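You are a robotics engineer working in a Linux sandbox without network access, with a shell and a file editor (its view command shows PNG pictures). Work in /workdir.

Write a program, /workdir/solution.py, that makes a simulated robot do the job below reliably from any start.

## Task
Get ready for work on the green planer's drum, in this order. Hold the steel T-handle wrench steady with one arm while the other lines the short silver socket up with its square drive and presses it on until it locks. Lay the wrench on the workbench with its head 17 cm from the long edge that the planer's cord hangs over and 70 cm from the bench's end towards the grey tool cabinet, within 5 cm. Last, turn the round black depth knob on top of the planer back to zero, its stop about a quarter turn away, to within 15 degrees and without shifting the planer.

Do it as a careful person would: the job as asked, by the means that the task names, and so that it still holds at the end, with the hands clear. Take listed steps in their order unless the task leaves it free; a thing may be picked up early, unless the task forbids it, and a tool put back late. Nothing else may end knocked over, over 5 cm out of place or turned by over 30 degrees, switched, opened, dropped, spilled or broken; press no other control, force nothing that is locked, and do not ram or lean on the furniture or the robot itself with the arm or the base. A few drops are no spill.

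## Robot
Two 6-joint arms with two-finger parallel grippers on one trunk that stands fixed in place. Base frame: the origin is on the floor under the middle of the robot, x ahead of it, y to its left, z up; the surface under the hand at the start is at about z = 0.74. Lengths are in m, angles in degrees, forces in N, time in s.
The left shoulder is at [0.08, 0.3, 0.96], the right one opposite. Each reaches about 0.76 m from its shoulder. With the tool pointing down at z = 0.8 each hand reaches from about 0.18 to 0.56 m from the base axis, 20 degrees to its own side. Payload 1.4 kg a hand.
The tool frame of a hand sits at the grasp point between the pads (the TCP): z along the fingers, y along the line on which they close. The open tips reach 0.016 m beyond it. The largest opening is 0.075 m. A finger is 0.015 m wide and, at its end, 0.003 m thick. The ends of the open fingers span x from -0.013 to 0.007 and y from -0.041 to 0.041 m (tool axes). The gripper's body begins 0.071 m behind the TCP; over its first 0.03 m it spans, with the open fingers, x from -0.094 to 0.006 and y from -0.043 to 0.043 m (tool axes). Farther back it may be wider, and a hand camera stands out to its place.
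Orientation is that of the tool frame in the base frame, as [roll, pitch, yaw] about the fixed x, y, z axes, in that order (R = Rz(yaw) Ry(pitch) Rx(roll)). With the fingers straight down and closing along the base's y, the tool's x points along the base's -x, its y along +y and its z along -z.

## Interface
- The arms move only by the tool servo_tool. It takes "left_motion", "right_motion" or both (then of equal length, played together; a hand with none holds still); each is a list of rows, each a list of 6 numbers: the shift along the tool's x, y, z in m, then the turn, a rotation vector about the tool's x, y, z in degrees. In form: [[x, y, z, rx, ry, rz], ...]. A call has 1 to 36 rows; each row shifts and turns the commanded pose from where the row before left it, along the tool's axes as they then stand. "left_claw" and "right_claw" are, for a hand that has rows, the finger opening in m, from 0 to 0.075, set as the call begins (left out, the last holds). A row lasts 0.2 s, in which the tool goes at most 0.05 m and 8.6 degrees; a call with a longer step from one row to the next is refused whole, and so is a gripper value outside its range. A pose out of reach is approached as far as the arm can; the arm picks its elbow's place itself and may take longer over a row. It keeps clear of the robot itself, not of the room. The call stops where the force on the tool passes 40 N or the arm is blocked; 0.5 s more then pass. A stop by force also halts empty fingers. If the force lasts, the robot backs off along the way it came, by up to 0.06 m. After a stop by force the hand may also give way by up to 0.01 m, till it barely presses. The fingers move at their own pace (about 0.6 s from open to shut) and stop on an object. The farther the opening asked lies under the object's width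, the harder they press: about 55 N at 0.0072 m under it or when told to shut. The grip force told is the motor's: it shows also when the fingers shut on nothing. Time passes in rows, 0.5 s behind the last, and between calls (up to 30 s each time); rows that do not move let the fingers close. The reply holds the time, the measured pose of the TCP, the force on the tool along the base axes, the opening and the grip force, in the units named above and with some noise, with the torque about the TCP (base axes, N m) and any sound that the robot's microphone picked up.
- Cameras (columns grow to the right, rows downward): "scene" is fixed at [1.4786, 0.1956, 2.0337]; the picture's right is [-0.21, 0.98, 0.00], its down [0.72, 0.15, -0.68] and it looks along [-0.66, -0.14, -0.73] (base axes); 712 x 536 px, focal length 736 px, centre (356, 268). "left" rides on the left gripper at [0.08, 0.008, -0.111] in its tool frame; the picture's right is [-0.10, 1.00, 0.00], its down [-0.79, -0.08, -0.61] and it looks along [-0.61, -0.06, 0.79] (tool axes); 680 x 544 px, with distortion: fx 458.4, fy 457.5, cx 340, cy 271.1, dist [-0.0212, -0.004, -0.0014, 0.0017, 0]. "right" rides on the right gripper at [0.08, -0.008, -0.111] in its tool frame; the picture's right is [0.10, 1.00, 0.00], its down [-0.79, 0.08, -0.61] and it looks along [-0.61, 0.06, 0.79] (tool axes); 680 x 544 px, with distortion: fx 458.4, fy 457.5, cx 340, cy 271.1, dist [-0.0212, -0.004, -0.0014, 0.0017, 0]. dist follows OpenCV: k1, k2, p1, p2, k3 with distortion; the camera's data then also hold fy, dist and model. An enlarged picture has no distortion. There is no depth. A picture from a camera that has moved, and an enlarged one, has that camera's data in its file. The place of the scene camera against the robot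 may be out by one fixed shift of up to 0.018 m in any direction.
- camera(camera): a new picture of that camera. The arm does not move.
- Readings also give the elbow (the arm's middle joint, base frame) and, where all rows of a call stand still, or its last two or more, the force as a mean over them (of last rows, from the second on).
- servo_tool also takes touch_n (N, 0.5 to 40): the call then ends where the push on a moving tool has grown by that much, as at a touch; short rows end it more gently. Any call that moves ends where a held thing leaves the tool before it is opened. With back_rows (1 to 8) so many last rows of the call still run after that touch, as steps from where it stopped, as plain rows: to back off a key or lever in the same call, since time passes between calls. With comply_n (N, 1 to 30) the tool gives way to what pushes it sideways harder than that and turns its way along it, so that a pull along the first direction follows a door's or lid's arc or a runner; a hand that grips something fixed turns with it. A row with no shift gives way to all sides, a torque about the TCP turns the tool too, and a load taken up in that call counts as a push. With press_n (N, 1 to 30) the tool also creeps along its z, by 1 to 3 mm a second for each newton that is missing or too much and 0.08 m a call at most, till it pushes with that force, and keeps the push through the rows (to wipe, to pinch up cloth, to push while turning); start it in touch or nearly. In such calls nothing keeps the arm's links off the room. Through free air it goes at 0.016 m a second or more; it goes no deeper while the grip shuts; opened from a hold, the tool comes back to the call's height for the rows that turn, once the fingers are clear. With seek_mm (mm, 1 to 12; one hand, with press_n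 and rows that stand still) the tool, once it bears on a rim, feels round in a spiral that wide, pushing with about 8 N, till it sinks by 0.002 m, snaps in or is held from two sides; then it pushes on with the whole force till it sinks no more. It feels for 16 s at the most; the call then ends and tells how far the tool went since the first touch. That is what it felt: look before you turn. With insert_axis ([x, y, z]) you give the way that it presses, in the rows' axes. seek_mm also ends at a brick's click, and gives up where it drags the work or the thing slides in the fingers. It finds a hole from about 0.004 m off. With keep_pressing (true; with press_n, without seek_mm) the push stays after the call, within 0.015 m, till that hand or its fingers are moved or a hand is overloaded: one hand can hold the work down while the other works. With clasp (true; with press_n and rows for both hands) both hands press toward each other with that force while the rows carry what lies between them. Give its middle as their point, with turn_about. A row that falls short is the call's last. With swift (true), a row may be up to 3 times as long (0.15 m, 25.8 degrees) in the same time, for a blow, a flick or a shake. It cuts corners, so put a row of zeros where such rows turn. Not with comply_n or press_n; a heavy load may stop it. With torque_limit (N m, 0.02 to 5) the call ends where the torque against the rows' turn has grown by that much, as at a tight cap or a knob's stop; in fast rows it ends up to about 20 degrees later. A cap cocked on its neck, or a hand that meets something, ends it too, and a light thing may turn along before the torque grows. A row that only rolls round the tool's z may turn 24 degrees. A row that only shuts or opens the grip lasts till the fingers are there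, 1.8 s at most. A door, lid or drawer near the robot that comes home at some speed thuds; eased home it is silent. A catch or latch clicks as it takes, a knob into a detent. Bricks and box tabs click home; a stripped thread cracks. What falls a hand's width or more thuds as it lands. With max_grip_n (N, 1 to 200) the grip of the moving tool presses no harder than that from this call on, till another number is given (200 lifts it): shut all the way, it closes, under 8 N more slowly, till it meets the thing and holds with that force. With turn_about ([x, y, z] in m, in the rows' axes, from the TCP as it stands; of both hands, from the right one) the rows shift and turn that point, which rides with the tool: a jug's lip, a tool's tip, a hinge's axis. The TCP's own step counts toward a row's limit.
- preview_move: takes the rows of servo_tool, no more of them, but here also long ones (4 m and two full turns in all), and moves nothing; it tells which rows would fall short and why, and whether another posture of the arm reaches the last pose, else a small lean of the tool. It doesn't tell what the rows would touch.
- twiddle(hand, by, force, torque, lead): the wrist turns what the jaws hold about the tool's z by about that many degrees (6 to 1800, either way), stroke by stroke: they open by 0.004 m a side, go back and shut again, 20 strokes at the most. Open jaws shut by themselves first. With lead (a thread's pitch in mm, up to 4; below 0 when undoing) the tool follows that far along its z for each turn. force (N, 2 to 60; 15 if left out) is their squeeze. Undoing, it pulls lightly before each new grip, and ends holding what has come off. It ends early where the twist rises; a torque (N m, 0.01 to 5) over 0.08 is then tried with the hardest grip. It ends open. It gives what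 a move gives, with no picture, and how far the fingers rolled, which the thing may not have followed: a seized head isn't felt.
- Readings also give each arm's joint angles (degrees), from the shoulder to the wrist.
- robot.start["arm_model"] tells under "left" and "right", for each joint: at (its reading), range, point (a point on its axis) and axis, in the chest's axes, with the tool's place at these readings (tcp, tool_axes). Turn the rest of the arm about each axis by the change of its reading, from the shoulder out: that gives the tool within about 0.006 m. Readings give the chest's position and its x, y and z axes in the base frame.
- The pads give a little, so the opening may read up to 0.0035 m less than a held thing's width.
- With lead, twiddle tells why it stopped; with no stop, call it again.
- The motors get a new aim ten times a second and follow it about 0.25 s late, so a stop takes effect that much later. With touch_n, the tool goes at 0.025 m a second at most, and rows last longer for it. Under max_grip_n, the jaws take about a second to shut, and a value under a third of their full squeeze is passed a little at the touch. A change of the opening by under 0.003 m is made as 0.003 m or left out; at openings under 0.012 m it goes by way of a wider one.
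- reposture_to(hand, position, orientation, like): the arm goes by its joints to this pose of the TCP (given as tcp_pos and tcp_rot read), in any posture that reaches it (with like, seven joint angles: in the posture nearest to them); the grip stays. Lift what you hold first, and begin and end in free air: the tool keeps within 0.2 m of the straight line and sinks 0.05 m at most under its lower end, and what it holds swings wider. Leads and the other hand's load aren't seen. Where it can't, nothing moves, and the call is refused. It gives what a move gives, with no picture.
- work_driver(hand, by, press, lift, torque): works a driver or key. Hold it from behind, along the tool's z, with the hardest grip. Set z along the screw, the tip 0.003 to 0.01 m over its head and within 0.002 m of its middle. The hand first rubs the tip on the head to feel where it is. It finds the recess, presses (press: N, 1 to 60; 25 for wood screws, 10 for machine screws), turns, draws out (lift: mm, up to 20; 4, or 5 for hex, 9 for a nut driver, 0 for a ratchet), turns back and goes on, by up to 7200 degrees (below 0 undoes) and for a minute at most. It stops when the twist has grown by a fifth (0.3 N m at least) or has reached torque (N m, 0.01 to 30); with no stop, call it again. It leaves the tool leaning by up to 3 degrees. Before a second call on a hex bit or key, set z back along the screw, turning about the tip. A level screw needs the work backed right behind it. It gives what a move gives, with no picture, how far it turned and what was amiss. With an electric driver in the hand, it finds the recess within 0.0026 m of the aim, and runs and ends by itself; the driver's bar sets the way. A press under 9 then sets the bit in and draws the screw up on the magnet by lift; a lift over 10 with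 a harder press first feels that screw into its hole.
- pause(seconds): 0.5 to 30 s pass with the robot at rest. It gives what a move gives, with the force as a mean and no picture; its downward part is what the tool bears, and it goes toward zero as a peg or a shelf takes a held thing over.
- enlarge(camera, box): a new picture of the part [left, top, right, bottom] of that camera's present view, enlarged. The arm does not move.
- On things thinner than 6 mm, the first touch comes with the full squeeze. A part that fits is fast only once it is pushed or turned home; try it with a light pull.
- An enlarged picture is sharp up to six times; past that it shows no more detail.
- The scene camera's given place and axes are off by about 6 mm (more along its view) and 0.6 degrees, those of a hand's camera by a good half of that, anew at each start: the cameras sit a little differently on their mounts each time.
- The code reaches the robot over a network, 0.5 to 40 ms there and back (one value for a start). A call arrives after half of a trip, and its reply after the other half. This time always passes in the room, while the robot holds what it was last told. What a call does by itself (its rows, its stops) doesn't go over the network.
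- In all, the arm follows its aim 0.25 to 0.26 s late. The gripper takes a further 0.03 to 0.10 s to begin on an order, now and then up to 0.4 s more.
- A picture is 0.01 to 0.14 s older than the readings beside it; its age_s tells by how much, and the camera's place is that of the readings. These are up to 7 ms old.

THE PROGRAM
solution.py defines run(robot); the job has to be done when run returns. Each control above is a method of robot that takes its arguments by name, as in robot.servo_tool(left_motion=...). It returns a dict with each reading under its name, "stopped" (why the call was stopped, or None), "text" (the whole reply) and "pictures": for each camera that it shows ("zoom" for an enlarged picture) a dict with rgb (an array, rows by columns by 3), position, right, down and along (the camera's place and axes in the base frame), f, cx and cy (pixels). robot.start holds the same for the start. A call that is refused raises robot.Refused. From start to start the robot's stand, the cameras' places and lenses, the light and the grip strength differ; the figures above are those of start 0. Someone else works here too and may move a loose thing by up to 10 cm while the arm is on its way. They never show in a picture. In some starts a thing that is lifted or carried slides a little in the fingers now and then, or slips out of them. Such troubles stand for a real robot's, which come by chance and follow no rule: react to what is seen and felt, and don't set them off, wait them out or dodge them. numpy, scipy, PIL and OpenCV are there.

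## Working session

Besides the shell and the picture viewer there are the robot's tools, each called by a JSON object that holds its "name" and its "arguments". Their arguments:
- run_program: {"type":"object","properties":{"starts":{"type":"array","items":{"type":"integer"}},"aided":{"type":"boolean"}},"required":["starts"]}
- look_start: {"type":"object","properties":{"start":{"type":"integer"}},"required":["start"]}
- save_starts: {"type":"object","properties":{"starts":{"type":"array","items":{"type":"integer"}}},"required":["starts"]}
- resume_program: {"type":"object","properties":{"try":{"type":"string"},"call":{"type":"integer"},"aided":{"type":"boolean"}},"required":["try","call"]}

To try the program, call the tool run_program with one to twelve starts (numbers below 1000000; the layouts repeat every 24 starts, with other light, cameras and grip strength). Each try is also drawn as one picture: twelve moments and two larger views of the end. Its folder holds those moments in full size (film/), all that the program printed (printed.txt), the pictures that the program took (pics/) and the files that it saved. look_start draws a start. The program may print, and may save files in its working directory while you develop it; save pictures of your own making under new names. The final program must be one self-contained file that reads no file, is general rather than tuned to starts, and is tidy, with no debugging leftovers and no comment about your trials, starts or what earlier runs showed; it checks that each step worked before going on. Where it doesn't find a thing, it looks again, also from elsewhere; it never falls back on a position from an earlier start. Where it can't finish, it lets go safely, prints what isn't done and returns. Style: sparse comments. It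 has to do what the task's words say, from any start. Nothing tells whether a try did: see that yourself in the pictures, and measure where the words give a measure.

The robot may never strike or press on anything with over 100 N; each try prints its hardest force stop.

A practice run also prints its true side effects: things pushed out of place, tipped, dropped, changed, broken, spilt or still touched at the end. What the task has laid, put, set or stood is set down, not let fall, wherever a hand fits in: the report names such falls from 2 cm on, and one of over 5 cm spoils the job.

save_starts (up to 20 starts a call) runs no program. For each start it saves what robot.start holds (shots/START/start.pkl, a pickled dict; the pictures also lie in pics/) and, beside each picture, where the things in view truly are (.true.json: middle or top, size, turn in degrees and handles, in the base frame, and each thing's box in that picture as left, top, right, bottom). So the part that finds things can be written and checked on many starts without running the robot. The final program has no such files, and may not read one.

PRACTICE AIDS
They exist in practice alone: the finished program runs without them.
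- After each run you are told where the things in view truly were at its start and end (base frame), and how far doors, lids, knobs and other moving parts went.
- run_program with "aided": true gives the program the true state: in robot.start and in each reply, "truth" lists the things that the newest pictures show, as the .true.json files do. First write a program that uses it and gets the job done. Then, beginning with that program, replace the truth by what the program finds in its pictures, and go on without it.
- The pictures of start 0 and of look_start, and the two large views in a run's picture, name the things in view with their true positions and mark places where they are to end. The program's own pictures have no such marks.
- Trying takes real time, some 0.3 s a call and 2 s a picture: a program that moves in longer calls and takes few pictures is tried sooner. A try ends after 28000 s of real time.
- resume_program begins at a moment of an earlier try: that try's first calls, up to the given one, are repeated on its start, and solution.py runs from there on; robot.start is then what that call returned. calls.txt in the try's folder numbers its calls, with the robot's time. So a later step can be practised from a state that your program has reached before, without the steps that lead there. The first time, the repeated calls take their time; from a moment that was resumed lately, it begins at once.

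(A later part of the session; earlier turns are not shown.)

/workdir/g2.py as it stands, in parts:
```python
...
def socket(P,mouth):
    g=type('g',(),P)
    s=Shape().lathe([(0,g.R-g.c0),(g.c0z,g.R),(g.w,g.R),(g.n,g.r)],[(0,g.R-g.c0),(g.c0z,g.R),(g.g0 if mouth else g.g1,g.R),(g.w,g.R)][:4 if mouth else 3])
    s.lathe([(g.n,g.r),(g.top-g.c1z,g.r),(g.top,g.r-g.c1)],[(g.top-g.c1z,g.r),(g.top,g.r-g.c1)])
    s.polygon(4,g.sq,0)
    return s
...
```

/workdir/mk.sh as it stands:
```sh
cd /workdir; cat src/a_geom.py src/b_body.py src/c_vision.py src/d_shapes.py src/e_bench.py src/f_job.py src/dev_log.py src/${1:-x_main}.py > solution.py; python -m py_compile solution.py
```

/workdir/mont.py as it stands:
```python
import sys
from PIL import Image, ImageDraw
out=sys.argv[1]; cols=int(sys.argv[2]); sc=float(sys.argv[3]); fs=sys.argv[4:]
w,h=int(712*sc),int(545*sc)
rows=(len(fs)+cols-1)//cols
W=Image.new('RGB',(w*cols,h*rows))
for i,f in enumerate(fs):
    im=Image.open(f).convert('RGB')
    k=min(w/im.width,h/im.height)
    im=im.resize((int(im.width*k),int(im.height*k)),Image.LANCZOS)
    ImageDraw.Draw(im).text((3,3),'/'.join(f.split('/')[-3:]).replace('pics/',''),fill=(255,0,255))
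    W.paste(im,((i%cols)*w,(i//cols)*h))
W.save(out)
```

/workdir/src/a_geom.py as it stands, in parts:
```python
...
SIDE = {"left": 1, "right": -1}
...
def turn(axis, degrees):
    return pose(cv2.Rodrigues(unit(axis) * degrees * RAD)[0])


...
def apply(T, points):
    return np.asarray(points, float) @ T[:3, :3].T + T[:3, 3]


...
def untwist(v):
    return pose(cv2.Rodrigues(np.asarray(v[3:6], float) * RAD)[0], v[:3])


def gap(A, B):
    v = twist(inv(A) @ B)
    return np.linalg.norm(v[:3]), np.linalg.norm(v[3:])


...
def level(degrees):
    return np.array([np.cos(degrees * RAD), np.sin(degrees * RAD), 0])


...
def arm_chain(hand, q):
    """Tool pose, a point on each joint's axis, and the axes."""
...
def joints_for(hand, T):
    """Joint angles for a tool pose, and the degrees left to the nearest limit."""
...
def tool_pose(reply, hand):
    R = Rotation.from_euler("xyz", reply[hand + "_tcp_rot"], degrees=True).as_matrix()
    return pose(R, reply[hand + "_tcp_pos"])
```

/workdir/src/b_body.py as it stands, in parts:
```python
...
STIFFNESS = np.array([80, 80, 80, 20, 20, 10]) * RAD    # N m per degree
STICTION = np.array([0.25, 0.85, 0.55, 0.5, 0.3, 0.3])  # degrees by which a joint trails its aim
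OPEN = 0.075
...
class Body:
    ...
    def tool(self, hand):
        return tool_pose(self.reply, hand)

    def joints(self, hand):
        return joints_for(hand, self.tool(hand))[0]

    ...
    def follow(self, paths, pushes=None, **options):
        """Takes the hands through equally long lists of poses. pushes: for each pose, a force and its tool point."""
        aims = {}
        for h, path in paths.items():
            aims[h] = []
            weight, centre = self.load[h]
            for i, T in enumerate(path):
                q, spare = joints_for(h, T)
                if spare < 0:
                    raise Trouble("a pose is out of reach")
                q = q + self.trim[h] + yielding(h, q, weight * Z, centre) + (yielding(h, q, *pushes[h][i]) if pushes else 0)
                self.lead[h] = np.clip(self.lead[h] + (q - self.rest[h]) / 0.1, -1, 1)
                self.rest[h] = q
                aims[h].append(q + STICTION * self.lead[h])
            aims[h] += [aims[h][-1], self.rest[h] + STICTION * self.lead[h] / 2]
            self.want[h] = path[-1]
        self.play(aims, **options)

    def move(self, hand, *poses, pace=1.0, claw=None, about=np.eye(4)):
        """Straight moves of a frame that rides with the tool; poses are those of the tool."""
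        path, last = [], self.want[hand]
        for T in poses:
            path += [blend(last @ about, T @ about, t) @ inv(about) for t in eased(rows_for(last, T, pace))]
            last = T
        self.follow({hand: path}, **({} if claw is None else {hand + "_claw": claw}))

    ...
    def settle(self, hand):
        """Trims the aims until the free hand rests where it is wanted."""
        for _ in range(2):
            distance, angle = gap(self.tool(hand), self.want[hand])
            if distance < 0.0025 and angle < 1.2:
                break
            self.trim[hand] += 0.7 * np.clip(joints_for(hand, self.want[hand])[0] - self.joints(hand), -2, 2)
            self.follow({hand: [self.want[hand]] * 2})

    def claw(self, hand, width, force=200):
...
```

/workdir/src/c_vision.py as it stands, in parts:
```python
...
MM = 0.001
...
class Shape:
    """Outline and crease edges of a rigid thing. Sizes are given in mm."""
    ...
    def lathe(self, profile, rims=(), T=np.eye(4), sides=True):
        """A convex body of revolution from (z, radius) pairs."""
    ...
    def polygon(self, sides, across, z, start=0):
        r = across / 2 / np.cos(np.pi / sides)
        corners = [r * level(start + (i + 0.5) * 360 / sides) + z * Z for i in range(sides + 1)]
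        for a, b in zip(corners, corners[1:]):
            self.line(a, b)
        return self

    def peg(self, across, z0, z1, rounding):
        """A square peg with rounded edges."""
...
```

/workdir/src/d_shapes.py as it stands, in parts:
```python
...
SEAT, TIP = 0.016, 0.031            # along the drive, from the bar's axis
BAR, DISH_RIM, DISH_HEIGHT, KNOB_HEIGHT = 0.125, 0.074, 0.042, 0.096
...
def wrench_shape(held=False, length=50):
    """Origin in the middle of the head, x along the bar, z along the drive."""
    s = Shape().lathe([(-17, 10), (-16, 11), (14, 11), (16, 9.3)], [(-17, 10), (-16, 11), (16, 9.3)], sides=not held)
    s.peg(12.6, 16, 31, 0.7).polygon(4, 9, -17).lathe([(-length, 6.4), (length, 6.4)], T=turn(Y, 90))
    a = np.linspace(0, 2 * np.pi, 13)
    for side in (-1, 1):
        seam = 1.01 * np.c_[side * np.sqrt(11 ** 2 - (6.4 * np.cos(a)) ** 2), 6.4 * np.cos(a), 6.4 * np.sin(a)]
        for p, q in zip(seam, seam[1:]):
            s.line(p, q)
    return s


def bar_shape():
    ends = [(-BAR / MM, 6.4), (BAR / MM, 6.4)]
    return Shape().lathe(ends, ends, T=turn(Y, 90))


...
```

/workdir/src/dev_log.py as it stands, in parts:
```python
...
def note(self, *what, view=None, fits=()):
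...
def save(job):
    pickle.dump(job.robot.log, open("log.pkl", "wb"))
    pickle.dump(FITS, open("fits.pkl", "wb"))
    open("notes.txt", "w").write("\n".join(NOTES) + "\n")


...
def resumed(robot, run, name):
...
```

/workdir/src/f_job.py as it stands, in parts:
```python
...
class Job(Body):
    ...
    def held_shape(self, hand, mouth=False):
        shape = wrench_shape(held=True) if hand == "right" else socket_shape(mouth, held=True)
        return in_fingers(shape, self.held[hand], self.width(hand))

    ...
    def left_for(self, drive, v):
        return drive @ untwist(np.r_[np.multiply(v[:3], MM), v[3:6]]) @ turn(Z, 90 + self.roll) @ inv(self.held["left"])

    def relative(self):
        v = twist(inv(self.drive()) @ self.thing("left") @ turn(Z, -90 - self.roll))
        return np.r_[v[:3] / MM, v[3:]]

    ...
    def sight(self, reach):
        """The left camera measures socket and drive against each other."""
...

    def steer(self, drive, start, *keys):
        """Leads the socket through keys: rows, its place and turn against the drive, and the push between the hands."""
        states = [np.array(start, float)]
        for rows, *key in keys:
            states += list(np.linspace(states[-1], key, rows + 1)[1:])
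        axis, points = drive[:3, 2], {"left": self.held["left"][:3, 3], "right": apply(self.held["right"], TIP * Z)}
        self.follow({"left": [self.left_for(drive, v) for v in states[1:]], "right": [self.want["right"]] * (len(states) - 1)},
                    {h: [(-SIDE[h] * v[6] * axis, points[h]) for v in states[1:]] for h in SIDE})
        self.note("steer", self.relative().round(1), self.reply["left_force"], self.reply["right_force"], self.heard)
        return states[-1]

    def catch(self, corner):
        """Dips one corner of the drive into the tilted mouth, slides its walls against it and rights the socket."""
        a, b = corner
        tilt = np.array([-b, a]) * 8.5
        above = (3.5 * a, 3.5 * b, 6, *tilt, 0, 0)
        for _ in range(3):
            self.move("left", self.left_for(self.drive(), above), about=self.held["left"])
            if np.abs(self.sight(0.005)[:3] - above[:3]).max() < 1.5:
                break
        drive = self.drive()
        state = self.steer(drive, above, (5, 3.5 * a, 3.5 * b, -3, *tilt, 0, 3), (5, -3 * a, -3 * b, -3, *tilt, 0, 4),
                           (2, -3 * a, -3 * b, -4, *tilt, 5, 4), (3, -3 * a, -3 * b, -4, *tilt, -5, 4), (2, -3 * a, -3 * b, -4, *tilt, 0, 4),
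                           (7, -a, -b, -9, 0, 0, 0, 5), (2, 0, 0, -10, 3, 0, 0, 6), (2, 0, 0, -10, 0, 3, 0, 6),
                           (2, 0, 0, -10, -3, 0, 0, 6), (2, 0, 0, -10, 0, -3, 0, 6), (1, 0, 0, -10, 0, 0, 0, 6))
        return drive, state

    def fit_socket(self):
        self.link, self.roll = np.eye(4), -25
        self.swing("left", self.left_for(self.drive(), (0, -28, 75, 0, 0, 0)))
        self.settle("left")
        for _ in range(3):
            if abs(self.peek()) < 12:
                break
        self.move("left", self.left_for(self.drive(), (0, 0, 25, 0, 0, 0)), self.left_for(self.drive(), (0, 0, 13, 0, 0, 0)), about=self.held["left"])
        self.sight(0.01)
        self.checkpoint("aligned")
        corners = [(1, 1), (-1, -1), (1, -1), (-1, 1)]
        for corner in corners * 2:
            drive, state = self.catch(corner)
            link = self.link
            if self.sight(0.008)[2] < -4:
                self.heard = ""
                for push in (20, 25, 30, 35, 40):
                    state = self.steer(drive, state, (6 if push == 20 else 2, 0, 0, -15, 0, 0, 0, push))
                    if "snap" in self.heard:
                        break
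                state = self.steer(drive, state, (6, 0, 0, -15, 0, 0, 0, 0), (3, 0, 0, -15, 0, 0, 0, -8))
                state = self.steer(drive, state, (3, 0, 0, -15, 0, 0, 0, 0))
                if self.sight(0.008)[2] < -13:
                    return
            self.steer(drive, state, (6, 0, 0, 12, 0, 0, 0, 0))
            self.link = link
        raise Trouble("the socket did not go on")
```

```bash
cd /workdir; cat > j2.py <<'EOF'
exec(open('dev.py').read())
run,h,i0,i1=sys.argv[1],sys.argv[2],int(sys.argv[3]),int(sys.argv[4])
log=pickle.load(open(f'runs/{run}/log.pkl','rb'))
A=tool_pose(log[0][2],h); last=joints_for(h,A)[0]; lastq=last
np.set_printoptions(precision=2,suppress=True,linewidth=200,sign=' ',floatmode='fixed')
for i,(n,kw,o) in enumerate(log):
    if n!='servo_tool' or h+'_motion' not in kw: continue
    Q=[]
    for r in kw[h+'_motion']:
        A=A@untwist(np.array(r)); Q.append(joints_for(h,A)[0])
    q=joints_for(h,tool_pose(o,h))[0]
    if i0<=i<=i1: print('%3d'%i,'dq',np.clip(q-lastq,-9.99,9.99),'aim[-2]-q',Q[-2]-q,'aim-q',Q[-1]-q)
    lastq=q
EOF
python j2.py 019_start4 right 0 44; python j2.py 019_start5 right 0 44
```

```text
  4 dq [ 7.14 -1.04  9.99 -9.99  1.93  7.30] aim[-2]-q [ 0.25 -0.52  0.30 -0.77  0.39  0.20] aim-q [ 0.13 -0.09  0.03 -0.52  0.24  0.05]
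  6 dq [ 0.41  4.89  6.34 -9.99 -0.71  0.86] aim[-2]-q [-0.10  0.58 -0.49 -0.38 -0.29 -0.30] aim-q [-0.04  0.16 -0.22 -0.13 -0.14 -0.24]
  8 dq [-0.25  1.81  0.70 -2.71 -0.08 -0.52] aim[-2]-q [-0.36  0.63  0.32 -0.31 -0.37 -0.29] aim-q [-0.23  0.21  0.05 -0.06 -0.22 -0.14]
  9 dq [-0.01 -0.09 -0.35  0.34  0.04  0.07] aim[-2]-q [-0.42 -0.71 -0.36  0.13 -0.46 -0.35] aim-q [-0.29 -0.49 -0.20  0.05 -0.31 -0.21]
 10 dq [-0.06 -0.05 -0.00  0.05 -0.02 -0.05] aim[-2]-q [-0.23 -0.44 -0.20  0.00 -0.29 -0.15] aim-q [-0.23 -0.44 -0.20  0.00 -0.29 -0.15]
 11 dq [-0.14 -9.01 -7.17  9.99 -0.03 -0.03] aim[-2]-q [-0.22 -1.04 -0.59  0.29 -0.41 -0.27] aim-q [-0.09 -0.62 -0.31  0.04 -0.26 -0.12]
 12 dq [ 9.99  9.99 -9.99  9.99 -7.29 -9.99] aim[-2]-q [ 0.27  0.37 -0.58  0.52 -0.34 -0.27] aim-q [ 0.14 -0.06 -0.31  0.27 -0.19 -0.12]
 13 dq [ 0.09  3.75  9.28 -9.99  0.02 -0.12] aim[-2]-q [ 0.17  0.51  0.45 -0.76 -0.36 -0.15] aim-q [ 0.05  0.09  0.17 -0.51 -0.21 -0.00]
 14 dq [ 0.01  1.54  0.99 -2.51 -0.06 -0.18] aim[-2]-q [ 0.16  0.35  0.73 -0.90 -0.30  0.02] aim-q [ 0.03 -0.07  0.46 -0.65 -0.15  0.17]
 15 dq [-0.00  0.09  0.20 -0.52  0.04  0.02] aim[-2]-q [ 0.16  0.82  0.93 -1.35 -0.34  0.00] aim-q [ 0.04  0.40  0.66 -1.10 -0.19  0.15]
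 16 dq [-0.05  0.09 -0.12  0.04 -0.02 -0.05] aim[-2]-q [ 0.21  1.31  1.42 -2.33 -0.32  0.05] aim-q [ 0.09  0.88  1.15 -2.08 -0.17  0.20]
 17 dq [ 0.01 -0.22  0.14 -0.02 -0.02  0.02] aim[-2]-q [ 0.20 -0.91 -0.30 -0.09 -0.30  0.03] aim-q [ 0.07 -0.49 -0.02 -0.34 -0.15  0.18]
 18 dq [-0.05 -0.01 -0.16  0.08 -0.04 -0.04] aim[-2]-q [ 0.12 -0.48  0.14 -0.42 -0.10  0.21] aim-q [ 0.12 -0.48  0.14 -0.42 -0.10  0.21]
 19 dq [-0.76 -9.99 -0.68  9.99 -0.17 -0.22] aim[-2]-q [-0.22 -1.05 -0.37  0.55 -0.32 -0.40] aim-q [-0.09 -0.63 -0.10  0.30 -0.17 -0.25]
 21 dq [-9.99 -9.99  9.99  9.99  6.41  9.99] aim[-2]-q [-0.22 -0.95  0.41  0.46  0.25  0.31] aim-q [-0.10 -0.52  0.14  0.21  0.10  0.16]
 33 dq [ 9.99  9.99 -7.20 -9.99  5.94  9.99] aim[-2]-q [ 0.34  0.39 -0.11 -0.25  0.36  0.22] aim-q [ 0.21 -0.04  0.17 -0.00  0.21  0.07]
 35 dq [ 4.42  9.99 -9.99  6.68  9.99  9.99] aim[-2]-q [-0.15  0.43  0.26 -1.00 -0.33 -0.54] aim-q [-0.03  0.00  0.54 -0.75 -0.18 -0.39]
 36 dq [ 0.16 -0.29  1.97 -1.55 -0.02 -0.35] aim[-2]-q [ 0.12 -1.10  0.07  0.11 -0.25 -0.36] aim-q [ 0.09 -0.72 -0.21  0.36 -0.12 -0.21]
 37 dq [-0.04 -0.06 -1.38  1.16  0.03  0.02] aim[-2]-q [ 0.20 -0.97 -0.35  0.59 -0.16 -0.08] aim-q [ 0.16 -0.62 -0.07  0.34 -0.08 -0.04]
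 39 dq [-0.67  2.04 -0.70 -1.65 -0.08 -0.54] aim[-2]-q [-0.26  0.56 -0.03 -0.53 -0.32 -0.14] aim-q [-0.14  0.14  0.24 -0.28 -0.17  0.01]
 40 dq [-0.06  0.06  1.38 -0.22  0.01  0.44] aim[-2]-q [-0.25  0.53  0.18 -0.57 -0.34  0.13] aim-q [-0.12  0.10 -0.10 -0.32 -0.19  0.01]
 41 dq [-0.09 -0.02 -1.52 -0.25 -0.11 -0.06] aim[-2]-q [-0.16  0.41  0.12 -0.42 -0.25 -0.33] aim-q [-0.04  0.05  0.40 -0.17 -0.10 -0.25]
 42 dq [-0.07 -0.46  0.13  0.76  0.08 -0.27] aim[-2]-q [ 0.04  0.51  0.27 -0.93 -0.17  0.02] aim-q [ 0.04  0.51  0.27 -0.93 -0.17  0.02]
 43 dq [-0.07 -4.44 -7.86  9.99  0.10  0.28] aim[-2]-q [-0.02 -2.17 -1.18 -0.69  0.45  0.19] aim-q [ 0.10 -1.74 -0.91 -0.94  0.30  0.08]
 44 dq [ 0.71 -9.99  9.99 -9.99 -9.99  9.99] aim[-2]-q [ 0.36 -0.38 -1.26 -4.61 -0.33  1.32] aim-q [ 0.23 -0.80 -0.98 -4.36 -0.18  1.17]
  4 dq [ 9.99 -9.99  9.99 -9.99  4.21  9.99] aim[-2]-q [ 0.19 -0.59  0.26 -0.50  0.12  0.05] aim-q [ 0.06 -0.17 -0.02 -0.25 -0.03 -0.10]
  6 dq [-4.86  8.36  1.96 -9.68 -2.81 -4.35] aim[-2]-q [-0.38  0.29 -0.04 -0.61 -0.52 -0.44] aim-q [-0.25 -0.13  0.23 -0.36 -0.37 -0.29]
  8 dq [-0.46  1.72  1.24 -3.32  0.27 -0.26] aim[-2]-q [-0.10  0.32  0.41 -0.39  0.06 -0.44] aim-q [ 0.03 -0.11  0.14 -0.14 -0.09 -0.29]
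  9 dq [ 0.23 -0.67 -0.06  0.07 -0.44 -0.38] aim[-2]-q [ 0.04 -1.09 -0.15  0.00 -0.16 -0.16] aim-q [ 0.03 -0.66 -0.16  0.06 -0.06 -0.01]
 10 dq [ 0.02 -0.01 -0.01  0.04  0.10  0.01] aim[-2]-q [ 0.02 -0.65 -0.15  0.02 -0.17 -0.02] aim-q [ 0.02 -0.65 -0.15  0.02 -0.17 -0.02]
 11 dq [-0.13 -9.99 -7.88  9.99 -0.12 -0.03] aim[-2]-q [ 0.16 -1.04 -0.43  0.18 -0.14 -0.15] aim-q [ 0.15 -0.61 -0.15 -0.07 -0.04  0.00]
 12 dq [ 9.99  9.99 -9.99  9.99 -6.05 -9.99] aim[-2]-q [ 0.32  0.51 -0.43  0.28 -0.22 -0.24] aim-q [ 0.19  0.09 -0.16  0.03 -0.07 -0.09]
 13 dq [ 0.10  5.36  8.14 -9.99  0.18 -0.03] aim[-2]-q [ 0.22  0.36  0.38 -0.65 -0.40 -0.21] aim-q [ 0.09 -0.07  0.11 -0.40 -0.25 -0.06]
 14 dq [-0.18 -0.01 -0.00 -0.58 -0.08  0.16] aim[-2]-q [ 0.06 -0.45  0.05 -0.23 -0.12  0.14] aim-q [ 0.05 -0.51 -0.08  0.02 -0.04  0.10]
 15 dq [ 0.07  1.53  0.78 -2.11  0.06  0.05] aim[-2]-q [-0.01  0.37  0.68 -0.86 -0.18  0.09] aim-q [-0.02 -0.05  0.41 -0.61 -0.11  0.05]
 16 dq [ 0.04  0.04 -0.02 -0.01 -0.02 -0.06] aim[-2]-q [-0.05  0.98  1.07 -1.86 -0.16  0.14] aim-q [-0.06  0.55  0.79 -1.61 -0.09  0.10]
 17 dq [-0.03 -0.06 -0.17  0.22  0.02  0.06] aim[-2]-q [-0.02 -1.28 -0.21 -0.12 -0.18  0.08] aim-q [-0.02 -0.85  0.06 -0.37 -0.11  0.04]
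 18 dq [ 0.01 -0.12  0.12 -0.08 -0.05 -0.08] aim[-2]-q [-0.03 -0.73 -0.05 -0.28 -0.06  0.12] aim-q [-0.03 -0.73 -0.05 -0.28 -0.06  0.12]
 19 dq [-0.57 -9.99 -1.53  9.99 -0.01 -0.32] aim[-2]-q [-0.29 -1.06 -0.40  0.40 -0.46 -0.45] aim-q [-0.17 -0.63 -0.13  0.15 -0.31 -0.30]
 21 dq [-9.99 -8.64  1.96  9.99  4.84  9.99] aim[-2]-q [-0.43 -0.83  0.22  0.31  0.08  0.24] aim-q [-0.31 -0.40 -0.05  0.06 -0.07  0.09]
 34 dq [ 9.99  9.99 -2.59 -9.99  9.99  9.99] aim[-2]-q [ 0.37  0.53 -0.05 -0.40  0.51  0.26] aim-q [ 0.24  0.10  0.22 -0.15  0.36  0.11]
 36 dq [-2.46  9.99 -9.40  7.57  7.76  9.99] aim[-2]-q [-0.24  0.60  0.55 -0.36 -0.36 -0.41] aim-q [-0.12  0.17  0.27 -0.11 -0.21 -0.26]
 37 dq [-0.04  0.17  0.31  0.74  0.03  0.00] aim[-2]-q [-0.21  0.57  0.34 -0.15 -0.23 -0.52] aim-q [-0.08  0.15  0.07 -0.29 -0.14 -0.37]
 38 dq [ 0.06  0.24 -0.58 -0.84 -0.02 -0.33] aim[-2]-q [-0.18  0.36  0.19 -0.47 -0.13 -0.30] aim-q [-0.09 -0.07  0.23 -0.22 -0.07 -0.15]
 40 dq [-1.17  1.13  1.01 -2.13 -0.11 -0.69] aim[-2]-q [-0.25  0.46  0.47 -0.51 -0.28 -0.29] aim-q [-0.12  0.03  0.19 -0.26 -0.13 -0.14]
 41 dq [-0.01  0.01 -0.05  0.14  0.03  0.03] aim[-2]-q [-0.11  0.02  0.24 -0.40 -0.16 -0.18] aim-q [-0.11  0.02  0.24 -0.40 -0.16 -0.18]
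 42 dq [-0.11 -5.45 -8.04  9.99 -0.05 -0.30] aim[-2]-q [-0.12 -1.92 -1.18 -0.19  0.73 -0.02] aim-q [ 0.00 -1.50 -0.90 -0.44  0.58  0.13]
 43 dq [-1.62 -8.16  9.99 -9.99 -9.99  9.99] aim[-2]-q [ 0.25 -0.45 -1.14 -4.76 -0.19  1.23] aim-q [ 0.13 -0.87 -0.87 -4.51 -0.04  1.08]
```

```bash
cd /workdir; python j2.py 019_start4 left 0 66; python j2.py 019_start5 left 0 66
```

```text
  3 dq [ 9.99 -8.58  3.03  5.57 -0.39  9.99] aim[-2]-q [ 0.36 -0.63 -0.01  0.69  0.76  0.50] aim-q [ 0.23 -0.20 -0.29  0.44  0.62  0.35]
 23 dq [-9.99  3.32  9.99 -9.99  9.99  3.51] aim[-2]-q [-0.25  0.46  0.13 -0.43  0.45  0.14] aim-q [-0.13  0.04 -0.14 -0.18  0.30 -0.01]
 25 dq [-5.15  9.25 -4.84 -5.29 -2.90 -4.56] aim[-2]-q [-0.28  0.72 -0.52 -0.38 -0.45 -0.15] aim-q [-0.16  0.29 -0.25 -0.13 -0.30  0.00]
 27 dq [-0.81  3.17 -3.41  1.65 -0.95 -0.38] aim[-2]-q [-0.32  0.71 -0.48  0.52 -0.42 -0.16] aim-q [-0.20  0.28 -0.21  0.27 -0.27 -0.01]
 28 dq [-0.03  0.01 -0.01 -0.01 -0.05  0.05] aim[-2]-q [-0.17  0.27 -0.20  0.29 -0.22 -0.06] aim-q [-0.17  0.27 -0.20  0.29 -0.22 -0.06]
 29 dq [-0.01 -9.90 -6.20  9.99  0.06  0.05] aim[-2]-q [-0.29 -1.33 -0.16 -0.01 -0.43 -0.26] aim-q [-0.16 -0.90  0.12 -0.26 -0.28 -0.11]
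 30 dq [ 9.99  1.17 -9.99  9.99 -9.99 -9.99] aim[-2]-q [ 0.15  0.04 -0.17  0.33 -0.20 -0.20] aim-q [ 0.03 -0.38  0.10  0.08 -0.05 -0.05]
 45 dq [ 6.39  9.99  9.99 -9.99  9.99 -9.99] aim[-2]-q [ 0.27  0.57  0.31 -0.08  1.31  0.27] aim-q [ 0.14  0.15  0.04  0.17  1.16  0.42]
 46 dq [ 0.09 -0.12 -0.27  0.73  0.80  0.91] aim[-2]-q [ 0.19 -1.16 -0.48  0.48  1.21  0.35] aim-q [ 0.06 -0.76 -0.30  0.23  1.06  0.20]
 47 dq [-4.80 -3.09  5.44 -8.66 -0.30 -7.88] aim[-2]-q [-0.17 -1.21  0.32 -0.46  0.05 -0.15] aim-q [-0.04 -0.79  0.04 -0.21  0.20 -0.00]
 49 dq [-2.08  7.34 -9.99  7.46  5.78 -0.18] aim[-2]-q [-0.32 -1.27  0.45 -0.42  0.26 -0.40] aim-q [-0.20 -0.84  0.17 -0.17  0.41 -0.25]
 51 dq [-3.70 -9.99  9.99 -9.99 -9.99 -9.99] aim[-2]-q [-0.28 -0.99  0.12 -0.28  0.07 -0.07] aim-q [-0.15 -0.56 -0.15 -0.03  0.22  0.08]
 53 dq [ 0.02  0.85 -1.29  1.00 -0.00  0.77] aim[-2]-q [-0.31  0.74 -0.62  0.23  0.87  0.35] aim-q [-0.18  0.31 -0.34 -0.02  0.72  0.20]
 55 dq [ 0.22  0.60 -0.51  0.12  0.03  0.59] aim[-2]-q [ 0.13  0.35 -0.15  0.07  1.09  0.00] aim-q [ 0.02 -0.07  0.13 -0.16  0.94 -0.15]
 57 dq [ 0.20  9.99 -8.95  4.17  9.72  6.63] aim[-2]-q [-2.24 -1.23  0.39  0.30  2.88  0.10] aim-q [-2.29 -0.80  0.11  0.55  3.03  0.25]
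 59 dq [ 2.53  2.12 -3.60  6.58  1.69  5.83] aim[-2]-q [ 0.23  0.31 -0.08  0.15  0.98 -0.09] aim-q [ 0.11 -0.11  0.19 -0.10  1.13 -0.24]
 60 dq [-0.63  9.99 -9.99  9.99  9.99  9.99] aim[-2]-q [-0.32  0.76 -0.42  0.82  1.14  0.41] aim-q [-0.19  0.33 -0.14  0.57  0.99  0.26]
 62 dq [-0.24 -1.76  3.95 -3.46  0.22 -2.18] aim[-2]-q [-0.30 -1.20  0.37 -0.31  1.06 -0.25] aim-q [-0.17 -0.77  0.10 -0.06  0.91 -0.10]
 64 dq [ 0.00  0.28 -1.23  1.61  0.01  0.88] aim[-2]-q [-0.18  0.38  0.08 -0.35  1.10 -0.14] aim-q [-0.10 -0.03  0.36 -0.60  0.95 -0.29]
 66 dq [-1.75 -9.99  9.99 -9.99 -9.99 -9.99] aim[-2]-q [-2.75 -1.38  0.41  0.64  4.03 -0.08] aim-q [-2.79 -0.96  0.13  0.89  4.18  0.07]
  3 dq [ 9.99 -8.12  2.33  6.16  0.06  9.99] aim[-2]-q [ 0.11 -0.82  0.33  0.22  0.47  0.45] aim-q [-0.02 -0.39  0.06 -0.03  0.32  0.30]
 23 dq [-9.99 -9.99  9.99 -9.99  9.99  2.93] aim[-2]-q [-0.35 -0.50  0.25 -0.36  0.20  0.20] aim-q [-0.23 -0.08 -0.03 -0.11  0.05  0.05]
 25 dq [-9.99  9.99 -5.60 -9.99 -9.79 -6.68] aim[-2]-q [-0.35  0.54 -0.18 -0.88 -0.60 -0.38] aim-q [-0.22  0.11  0.09 -0.63 -0.45 -0.23]
 27 dq [-0.10  2.51  1.14 -5.53  1.29 -1.22] aim[-2]-q [ 0.25  0.60  0.34 -0.42  0.46 -0.30] aim-q [ 0.19  0.18  0.07 -0.17  0.31 -0.15]
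 28 dq [ 0.36 -0.26 -0.21 -0.03  0.45 -0.23] aim[-2]-q [ 0.14 -0.78 -0.38 -0.06  0.13 -0.06] aim-q [ 0.01 -0.47 -0.26  0.05 -0.02  0.09]
 29 dq [ 0.01 -0.03 -0.15  0.28 -0.02  0.03] aim[-2]-q [ 0.01 -0.44 -0.11 -0.22 -0.00  0.06] aim-q [ 0.01 -0.44 -0.11 -0.22 -0.00  0.06]
 30 dq [ 0.07 -9.99 -6.45  9.99  0.09  0.15] aim[-2]-q [ 0.06 -0.90 -0.23 -0.12  0.06 -0.24] aim-q [-0.06 -0.48  0.05 -0.37 -0.09 -0.09]
 31 dq [ 9.99  9.99 -9.99  9.99 -9.99 -9.99] aim[-2]-q [ 0.33  0.35 -0.53  0.41 -0.29 -0.22] aim-q [ 0.20 -0.07 -0.26  0.16 -0.14 -0.07]
 44 dq [ 6.20  9.99  9.99 -9.99  9.99 -9.99] aim[-2]-q [ 0.30  0.59 -0.04  0.09  1.14  0.02] aim-q [ 0.18  0.16 -0.31  0.34  0.99  0.17]
 45 dq [ 0.01  0.01 -1.23  1.27  0.44  0.46] aim[-2]-q [ 0.17  0.00 -0.22  0.20  1.22  0.38] aim-q [ 0.09 -0.17  0.05 -0.05  1.07  0.23]
 46 dq [-4.77 -3.15  5.73 -9.08 -0.25 -7.79] aim[-2]-q [-0.16 -1.13  0.46 -0.32 -0.02 -0.24] aim-q [-0.04 -0.70  0.19 -0.07  0.13 -0.09]
 48 dq [-3.70 -3.72  1.78 -3.60  1.52 -0.86] aim[-2]-q [-0.20 -1.22  0.37 -0.42  0.11 -0.46] aim-q [-0.07 -0.80  0.10 -0.17  0.26 -0.31]
 50 dq [-4.19 -9.99  8.98 -6.39 -9.99 -9.99] aim[-2]-q [-0.19 -0.89  0.04 -0.43  0.01 -0.21] aim-q [-0.06 -0.46 -0.24 -0.18  0.16 -0.06]
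 52 dq [-0.61 -1.26  2.34 -3.76 -0.85 -3.79] aim[-2]-q [-0.09 -0.99  0.27 -0.55 -0.04 -0.15] aim-q [ 0.03 -0.57 -0.00 -0.30  0.11 -0.00]
 54 dq [ 0.29  1.04 -0.67 -0.46  0.69  0.01] aim[-2]-q [ 0.29  0.46 -0.40 -0.61  0.81 -0.04] aim-q [ 0.18  0.03 -0.12 -0.36  0.66  0.06]
 56 dq [ 1.15  9.99 -9.99  6.11  9.99  9.25] aim[-2]-q [-2.01 -0.89  0.47 -0.02  2.60  0.10] aim-q [-2.07 -0.47  0.20  0.23  2.75  0.25]
 58 dq [ 2.35 -0.23 -1.06  4.93 -0.80  2.64] aim[-2]-q [ 0.32  0.48 -0.49 -0.04  0.96  0.32] aim-q [ 0.20  0.06 -0.22 -0.29  1.11  0.17]
 59 dq [-0.46  9.99 -9.99  9.99  9.97  9.99] aim[-2]-q [-0.19  0.43 -0.49  1.00  1.30  0.48] aim-q [-0.07  0.01 -0.22  0.75  1.15  0.33]
 61 dq [-0.27 -3.16  6.98 -6.52 -0.06 -3.33] aim[-2]-q [-0.18 -1.29  0.58 -0.73  0.26 -0.73] aim-q [-0.05 -0.86  0.31 -0.48  0.41 -0.58]
 63 dq [ 0.05 -0.69 -0.47  0.75 -0.15  0.12] aim[-2]-q [-0.03 -0.73 -0.54  0.68  0.33  0.40] aim-q [ 0.02 -0.31 -0.27  0.43  0.48  0.25]
 65 dq [-2.33 -9.99  9.99 -9.99 -9.99 -9.99] aim[-2]-q [-2.83 -1.02  0.90  0.78  3.48  0.10] aim-q [-2.79 -0.60  0.62  1.03  3.63  0.25]
```

```bash
cd /workdir; python - <<'EOF'
import re
def sub(f,a,b):
    s=open(f).read(); assert a in s,(f,a); open(f,'w').write(s.replace(a,b))
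sub('src/a_geom.py' if 'STICTION = ' in open('src/a_geom.py').read() else 'src/b_body.py','[0.25, 0.85, 0.55, 0.5, 0.3, 0.3])  #','[0.25, 0.75, 0.4, 0.45, 0.3, 0.25])  #')
sub('src/b_body.py','''        for _ in range(2):
            distance, angle = gap(self.tool(hand), self.want[hand])
            if distance < 0.0025 and angle < 1.2:
                break
            self.trim[hand] += 0.7 * np.clip(joints_for(hand, self.want[hand])[0] - self.joints(hand), -2, 2)
            self.follow({hand: [self.want[hand]] * 2})
''','''        for _ in range(3):
            distance, angle = gap(self.tool(hand), self.want[hand])
            if distance < 0.0025 and angle < 1.2:
                break
            q = joints_for(hand, self.want[hand])[0]
            step = 0.75 * np.clip(q - self.joints(hand), -2, 2)
            self.trim[hand] += step
            self.follow({hand: [arm_chain(hand, q - (1 - t) * step)[0] for t in (0.1, 0.3, 0.55, 0.8, 1)]})
''')
sub('src/b_body.py','''                self.lead[h] = np.clip(self.lead[h] + (q - self.rest[h]) / 0.1, -1, 1)
''','''                self.lead[h] = np.clip(self.lead[h] + np.clip((q - self.rest[h]) / 0.1, -1.2, 1.2), -1, 1)
''')
sub('src/d_shapes.py','''    s = Shape().lathe([(-17, 10), (-16, 11), (14, 11), (16, 9.3)], [(-17, 10), (-16, 11), (16, 9.3)], sides=not held)
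    s.peg(12.6, 16, 31, 0.7).polygon(4, 9, -17).lathe([(-length, 6.4), (length, 6.4)], T=turn(Y, 90))
    a = np.linspace(0, 2 * np.pi, 13)
    for side in (-1, 1):
        seam = 1.01 * np.c_[side * np.sqrt(11 ** 2 - (6.4 * np.cos(a)) ** 2), 6.4 * np.cos(a), 6.4 * np.sin(a)]
''','''    rims = [(-17, 9.8), (-16, 10.77), (15.95, 9.34)]
    s = Shape().lathe(rims[:2] + [(14, 10.77)] + rims[2:], rims, sides=not held)
    s.peg(12.32, 15.95, 30.9, 0.7).polygon(4, 9, -17).lathe([(-length, 6.24), (length, 6.24)], T=turn(Y, 90))
    a = np.linspace(0, 2 * np.pi, 13)
    for side in (-1, 1) if not held else ():
        seam = 1.01 * np.c_[side * np.sqrt(10.77 ** 2 - (6.24 * np.cos(a)) ** 2), 6.24 * np.cos(a), 6.24 * np.sin(a)]
''')
sub('src/d_shapes.py','(-BAR / MM, 6.4), (BAR / MM, 6.4)','(-BAR / MM, 6.24), (BAR / MM, 6.24)')
sub('src/f_job.py','wrench_shape(held=True) if','wrench_shape(held=True, length=75) if')
s=open('src/f_job.py').read()
a=s.index('    def steer('); b=s.index('    def fit_socket')
s=s[:a]+'''    def steer(self, drive, start, *keys):
        """Leads the socket through keys: rows, then its place, its turn and the force on it, in the drive's axes."""
        states = [np.array(start, float)]
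        for rows, *key in keys:
            states += list(np.linspace(states[-1], np.concatenate(key), rows + 1)[1:])
        points = {"left": self.held["left"][:3, 3], "right": apply(self.held["right"], TIP * Z)}
        self.follow({"left": [self.left_for(drive, v) for v in states[1:]], "right": [self.want["right"]] * (len(states) - 1)},
                    {h: [(SIDE[h] * drive[:3, :3] @ v[6:], points[h]) for v in states[1:]] for h in SIDE})
        self.note("steer", self.relative().round(1), self.reply["left_force"], self.reply["right_force"], self.heard)
        return states[-1]

    def catch(self, corner):
        """Dips one corner of the drive into the tilted mouth, slides its walls against it and rights the socket."""
        side = np.r_[corner, 0]
        tilt = 9 * np.cross(Z, side)
        above = np.r_[4.5 * side + 4.5 * Z, tilt, 0, 0, 0]
        for _ in range(3):
            self.move("left", self.left_for(self.drive(), above), about=self.held["left"])
            if np.abs(self.sight(0.005)[:3] - above[:3]).max() < 1.6:
                break
        drive, against = self.drive(), -3 * side - 3 * Z
        state = self.steer(drive, above, (5, 4.5 * side - Z, tilt, -2.5 * Z))
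        self.sight(0.008)
        state = self.steer(drive, state, (6, -2 * Z, tilt, against),
                           (2, -2 * Z, tilt + 5 * Z, against), (3, -2 * Z, tilt - 5 * Z, against), (2, -2 * Z, tilt, against))
        self.sight(0.008)
        state = self.steer(drive, state, (8, -5 * Z, -0.3 * tilt, -2 * side - 5 * Z))
        self.sight(0.008)
        state = self.steer(drive, state, *[(2, -10 * Z, 3 * level(a), -6 * Z) for a in (0, 90, 180, 270)], (1, -10 * Z, 0 * Z, -6 * Z))
        return drive, state

'''+s[b:]
s=s.replace('''(6 if push == 20 else 2, 0, 0, -15, 0, 0, 0, push)''','''(6 if push == 20 else 2, -15 * Z, 0 * Z, -push * Z)''')
s=s.replace('''(6, 0, 0, -15, 0, 0, 0, 0), (3, 0, 0, -15, 0, 0, 0, -8)''','''(6, -15 * Z, 0 * Z, 0 * Z), (3, -15 * Z, 0 * Z, 8 * Z)''')
s=s.replace('''(3, 0, 0, -15, 0, 0, 0, 0)''','''(3, -15 * Z, 0 * Z, 0 * Z)''').replace('(6, 0, 0, 12, 0, 0, 0, 0)','(6, 12 * Z, 0 * Z, 0 * Z)')
open('src/f_job.py','w').write(s)
EOF
cat > src/x_exp3.py <<'EOF'


def run(robot):
    job = self = resumed(robot, "019_start5", "aligned")
    try:
        self.sight(0.01)
        for corner in [(1, 1), (-1, -1), (1, -1), (-1, 1)] * 2:
            self.note("CORNER", corner)
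            drive, state = self.catch(corner)
            link = self.link
            z = self.sight(0.008)[2]
            self.note("RESULT", z)
            self.steer(drive, state, (4, -10 * Z, 0 * Z, 0 * Z), (8, 12 * Z, 0 * Z, 0 * Z))
            self.sight(0.01)
    except Trouble as e:
        print("TROUBLE", e)
    finally:
        save(job)
EOF
sh mk.sh x_exp3; grep -n "CHECKPOINT" runs/019_start5/notes.txt
```

```text
11: 30  54.3 CHECKPOINT socket
18: 43  85.0 CHECKPOINT wrench
21: 49  97.4 CHECKPOINT aligned
```

{"name": "resume_program", "arguments": {"try": "019_start5", "call": 49, "aided": true}}

```text
start 5: the program ran to its end; ended at 118 s after 15 calls; force stops 0; side effects: t handle is still touched; socket is still touched; picture: runs/020_start5/film.png
truly, at the start (base frame, m): sliding t-handle middle [0.493, -0.107, 0.781], turned -45.0 degrees; workbench middle top [0.5, 0.08, 0.74], turned -90.0 degrees; planer depth knob middle [0.583, 0.272, 0.814], turned to 90.0 degrees (shut 0.0, open 240.0); ten millimetre socket middle [0.42, -0.25, 0.762], turned -90.0 degrees; try square middle [0.331, 0.434, 0.744], turned 48.0 degrees; planer front shoe middle [0.583, 0.278, 0.744], slid to 0.0007 (shut 0.0, open 0.002); electric planer middle [0.575, 0.408, 0.813], turned -89.0 degrees; t-handle bar middle [0.493, -0.104, 0.788], slid to -0.0 (shut 0.115, open -0.111); steel parts dish middle [0.5, -0.1, 0.761], turned -90.0 degrees; wax tin lid middle [0.5, -0.6, 0.767], turned -90.0 degrees; wax tin middle [0.5, -0.6, 0.755], turned -90.0 degrees; clamp bolt middle [0.648, 0.099, 0.745], turned -64.0 degrees
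truly, at the end (base frame, m): sliding t-handle middle [0.474, 0.05, 0.959], turned -9.0 degrees; workbench middle top [0.5, 0.08, 0.74], turned -90.0 degrees; planer depth knob middle [0.583, 0.272, 0.814], turned to 89.9 degrees (shut 0.0, open 240.0); t-handle bar middle [0.471, 0.043, 0.959], slid to 0.0001 (shut 0.115, open -0.111); ten millimetre socket middle [0.478, 0.081, 0.959], turned 127.0 degrees; steel parts dish middle [0.5, -0.1, 0.761], turned -90.0 degrees; clamp bolt middle [0.648, 0.099, 0.745], turned -64.0 degrees; planer front shoe middle [0.583, 0.278, 0.744], slid to 0.0007 (shut 0.0, open 0.002); electric planer middle [0.575, 0.408, 0.813], turned -89.0 degrees; try square middle [0.332, 0.435, 0.744], turned 48.0 degrees
truly, parts that move: planer depth knob turns from 0 (shut) to 240 (open) degrees: 90 at the start, 89.9 to 90 on the way, 89.9 at the end; planer front shoe slides from 0 (shut) to 2 (open) mm: 0.7 at the start, 0.7 to 0.7 on the way, 0.7 at the end; t-handle bar slides from 115 (shut) to -111 (open) mm: -0 at the start, -0.1 to 0.1 on the way, 0.1 at the end
TROUBLE socket and drive were not seen together
```

```bash
cd /workdir; cat runs/020_start5/notes.txt | cut -c1-200; python mont.py view/a.png 3 0.85 runs/020_start5/fit_*.jpg
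```

```text
 50  97.4 sight 0.54 0.53 read [ 0.1  0.6 17.8  1.8  1.7 -0.1] seen [-2.3 -3.1 14.4  2.7  1.5 -0.1] S [ 0.3 -0.1  0.1  0.1  0.1 -0. ]
 50  97.4 CORNER (1 1)
 52 100.3 sight 0.51 0.54 read [ 5.5  6.2  3.8 -9.   8.9 -0.2] seen [ 9.3  4.8  7.1 -8.4  6.4 -0.2] S [ 0.2  0.1  0.1 -0.  -0.1 -0. ]
 54 102.7 sight 0.45 0.54 read [ 5.4  5.6  3.3 -8.9  8.6  0. ] seen [ 6.   4.8  2.8 -8.7  8.8  0. ] S [-0.5  0.  -0.2  0.1 -0.   0. ]
 56 104.8 sight 0.48 0.54 read [ 6.4  4.8  3.7 -9.1  8.6  0.4] seen [ 7.2  5.7  3.3 -9.1  8.6  0.4] S [ 0.3 -0.1  0.1  0.   0.  -0. ]
 57 107.4 steer [ 4.5  6.4 -2.6 -8.7  8.8 -0.2] [-4.7, 1.7, -1.2] [0.0, -2.0, -2.9] 
 58 107.4 sight 0.49 0.52 read [ 4.5  6.4 -2.6 -8.7  8.8 -0.2] seen [ 5.   6.1 -0.3 -8.6  9.1 -0.2] S [-0.   0.2 -0.2 -0.1 -0.  -0. ]
 59 111.6 steer [-0.7 -2.9 -3.7 -8.2  9.   0.3] [-6.9, 3.4, -0.1] [0.4, -2.3, -5.8] 
 60 111.6 sight 0.33 0.53 read [-0.7 -2.9 -3.7 -8.2  9.   0.3] seen [ 0.8  1.8 -3.1 -5.1  7.5  0.3] S [ 0.4 -0.2 -0.  -0.  -0.7 -0. ]
 61 114.8 steer [ 3.4 -0.2 -5.   4.9 -2.2  2.4] [-5.8, 2.2, -0.1] [1.2, -2.9, -5.1] 
 62 114.8 sight 0.55 0.57 read [ 3.4 -0.2 -5.   4.9 -2.2  2.4] seen [ 0.1 -0.  -4.7  0.5 -1.4  2.4] S [-0.6  0.1  0.1  0.1 -0.1  0. ]
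 63 118.2 steer [ -0.1   3.5 -14.3  -1.2   0.2  -0.4] [5.5, 4.3, -0.5] [-1.1, -3.1, -2.0] 
 64 118.2 sight 0.23 0.54 read [ -0.1   3.5 -14.3  -1.2   0.2  -0.4] seen [10.1 11.2 -9.6 -2.5  1.2 -0.4] S [ 0.6  0.2  0.2  0.1 -0.1 -0. ]
```

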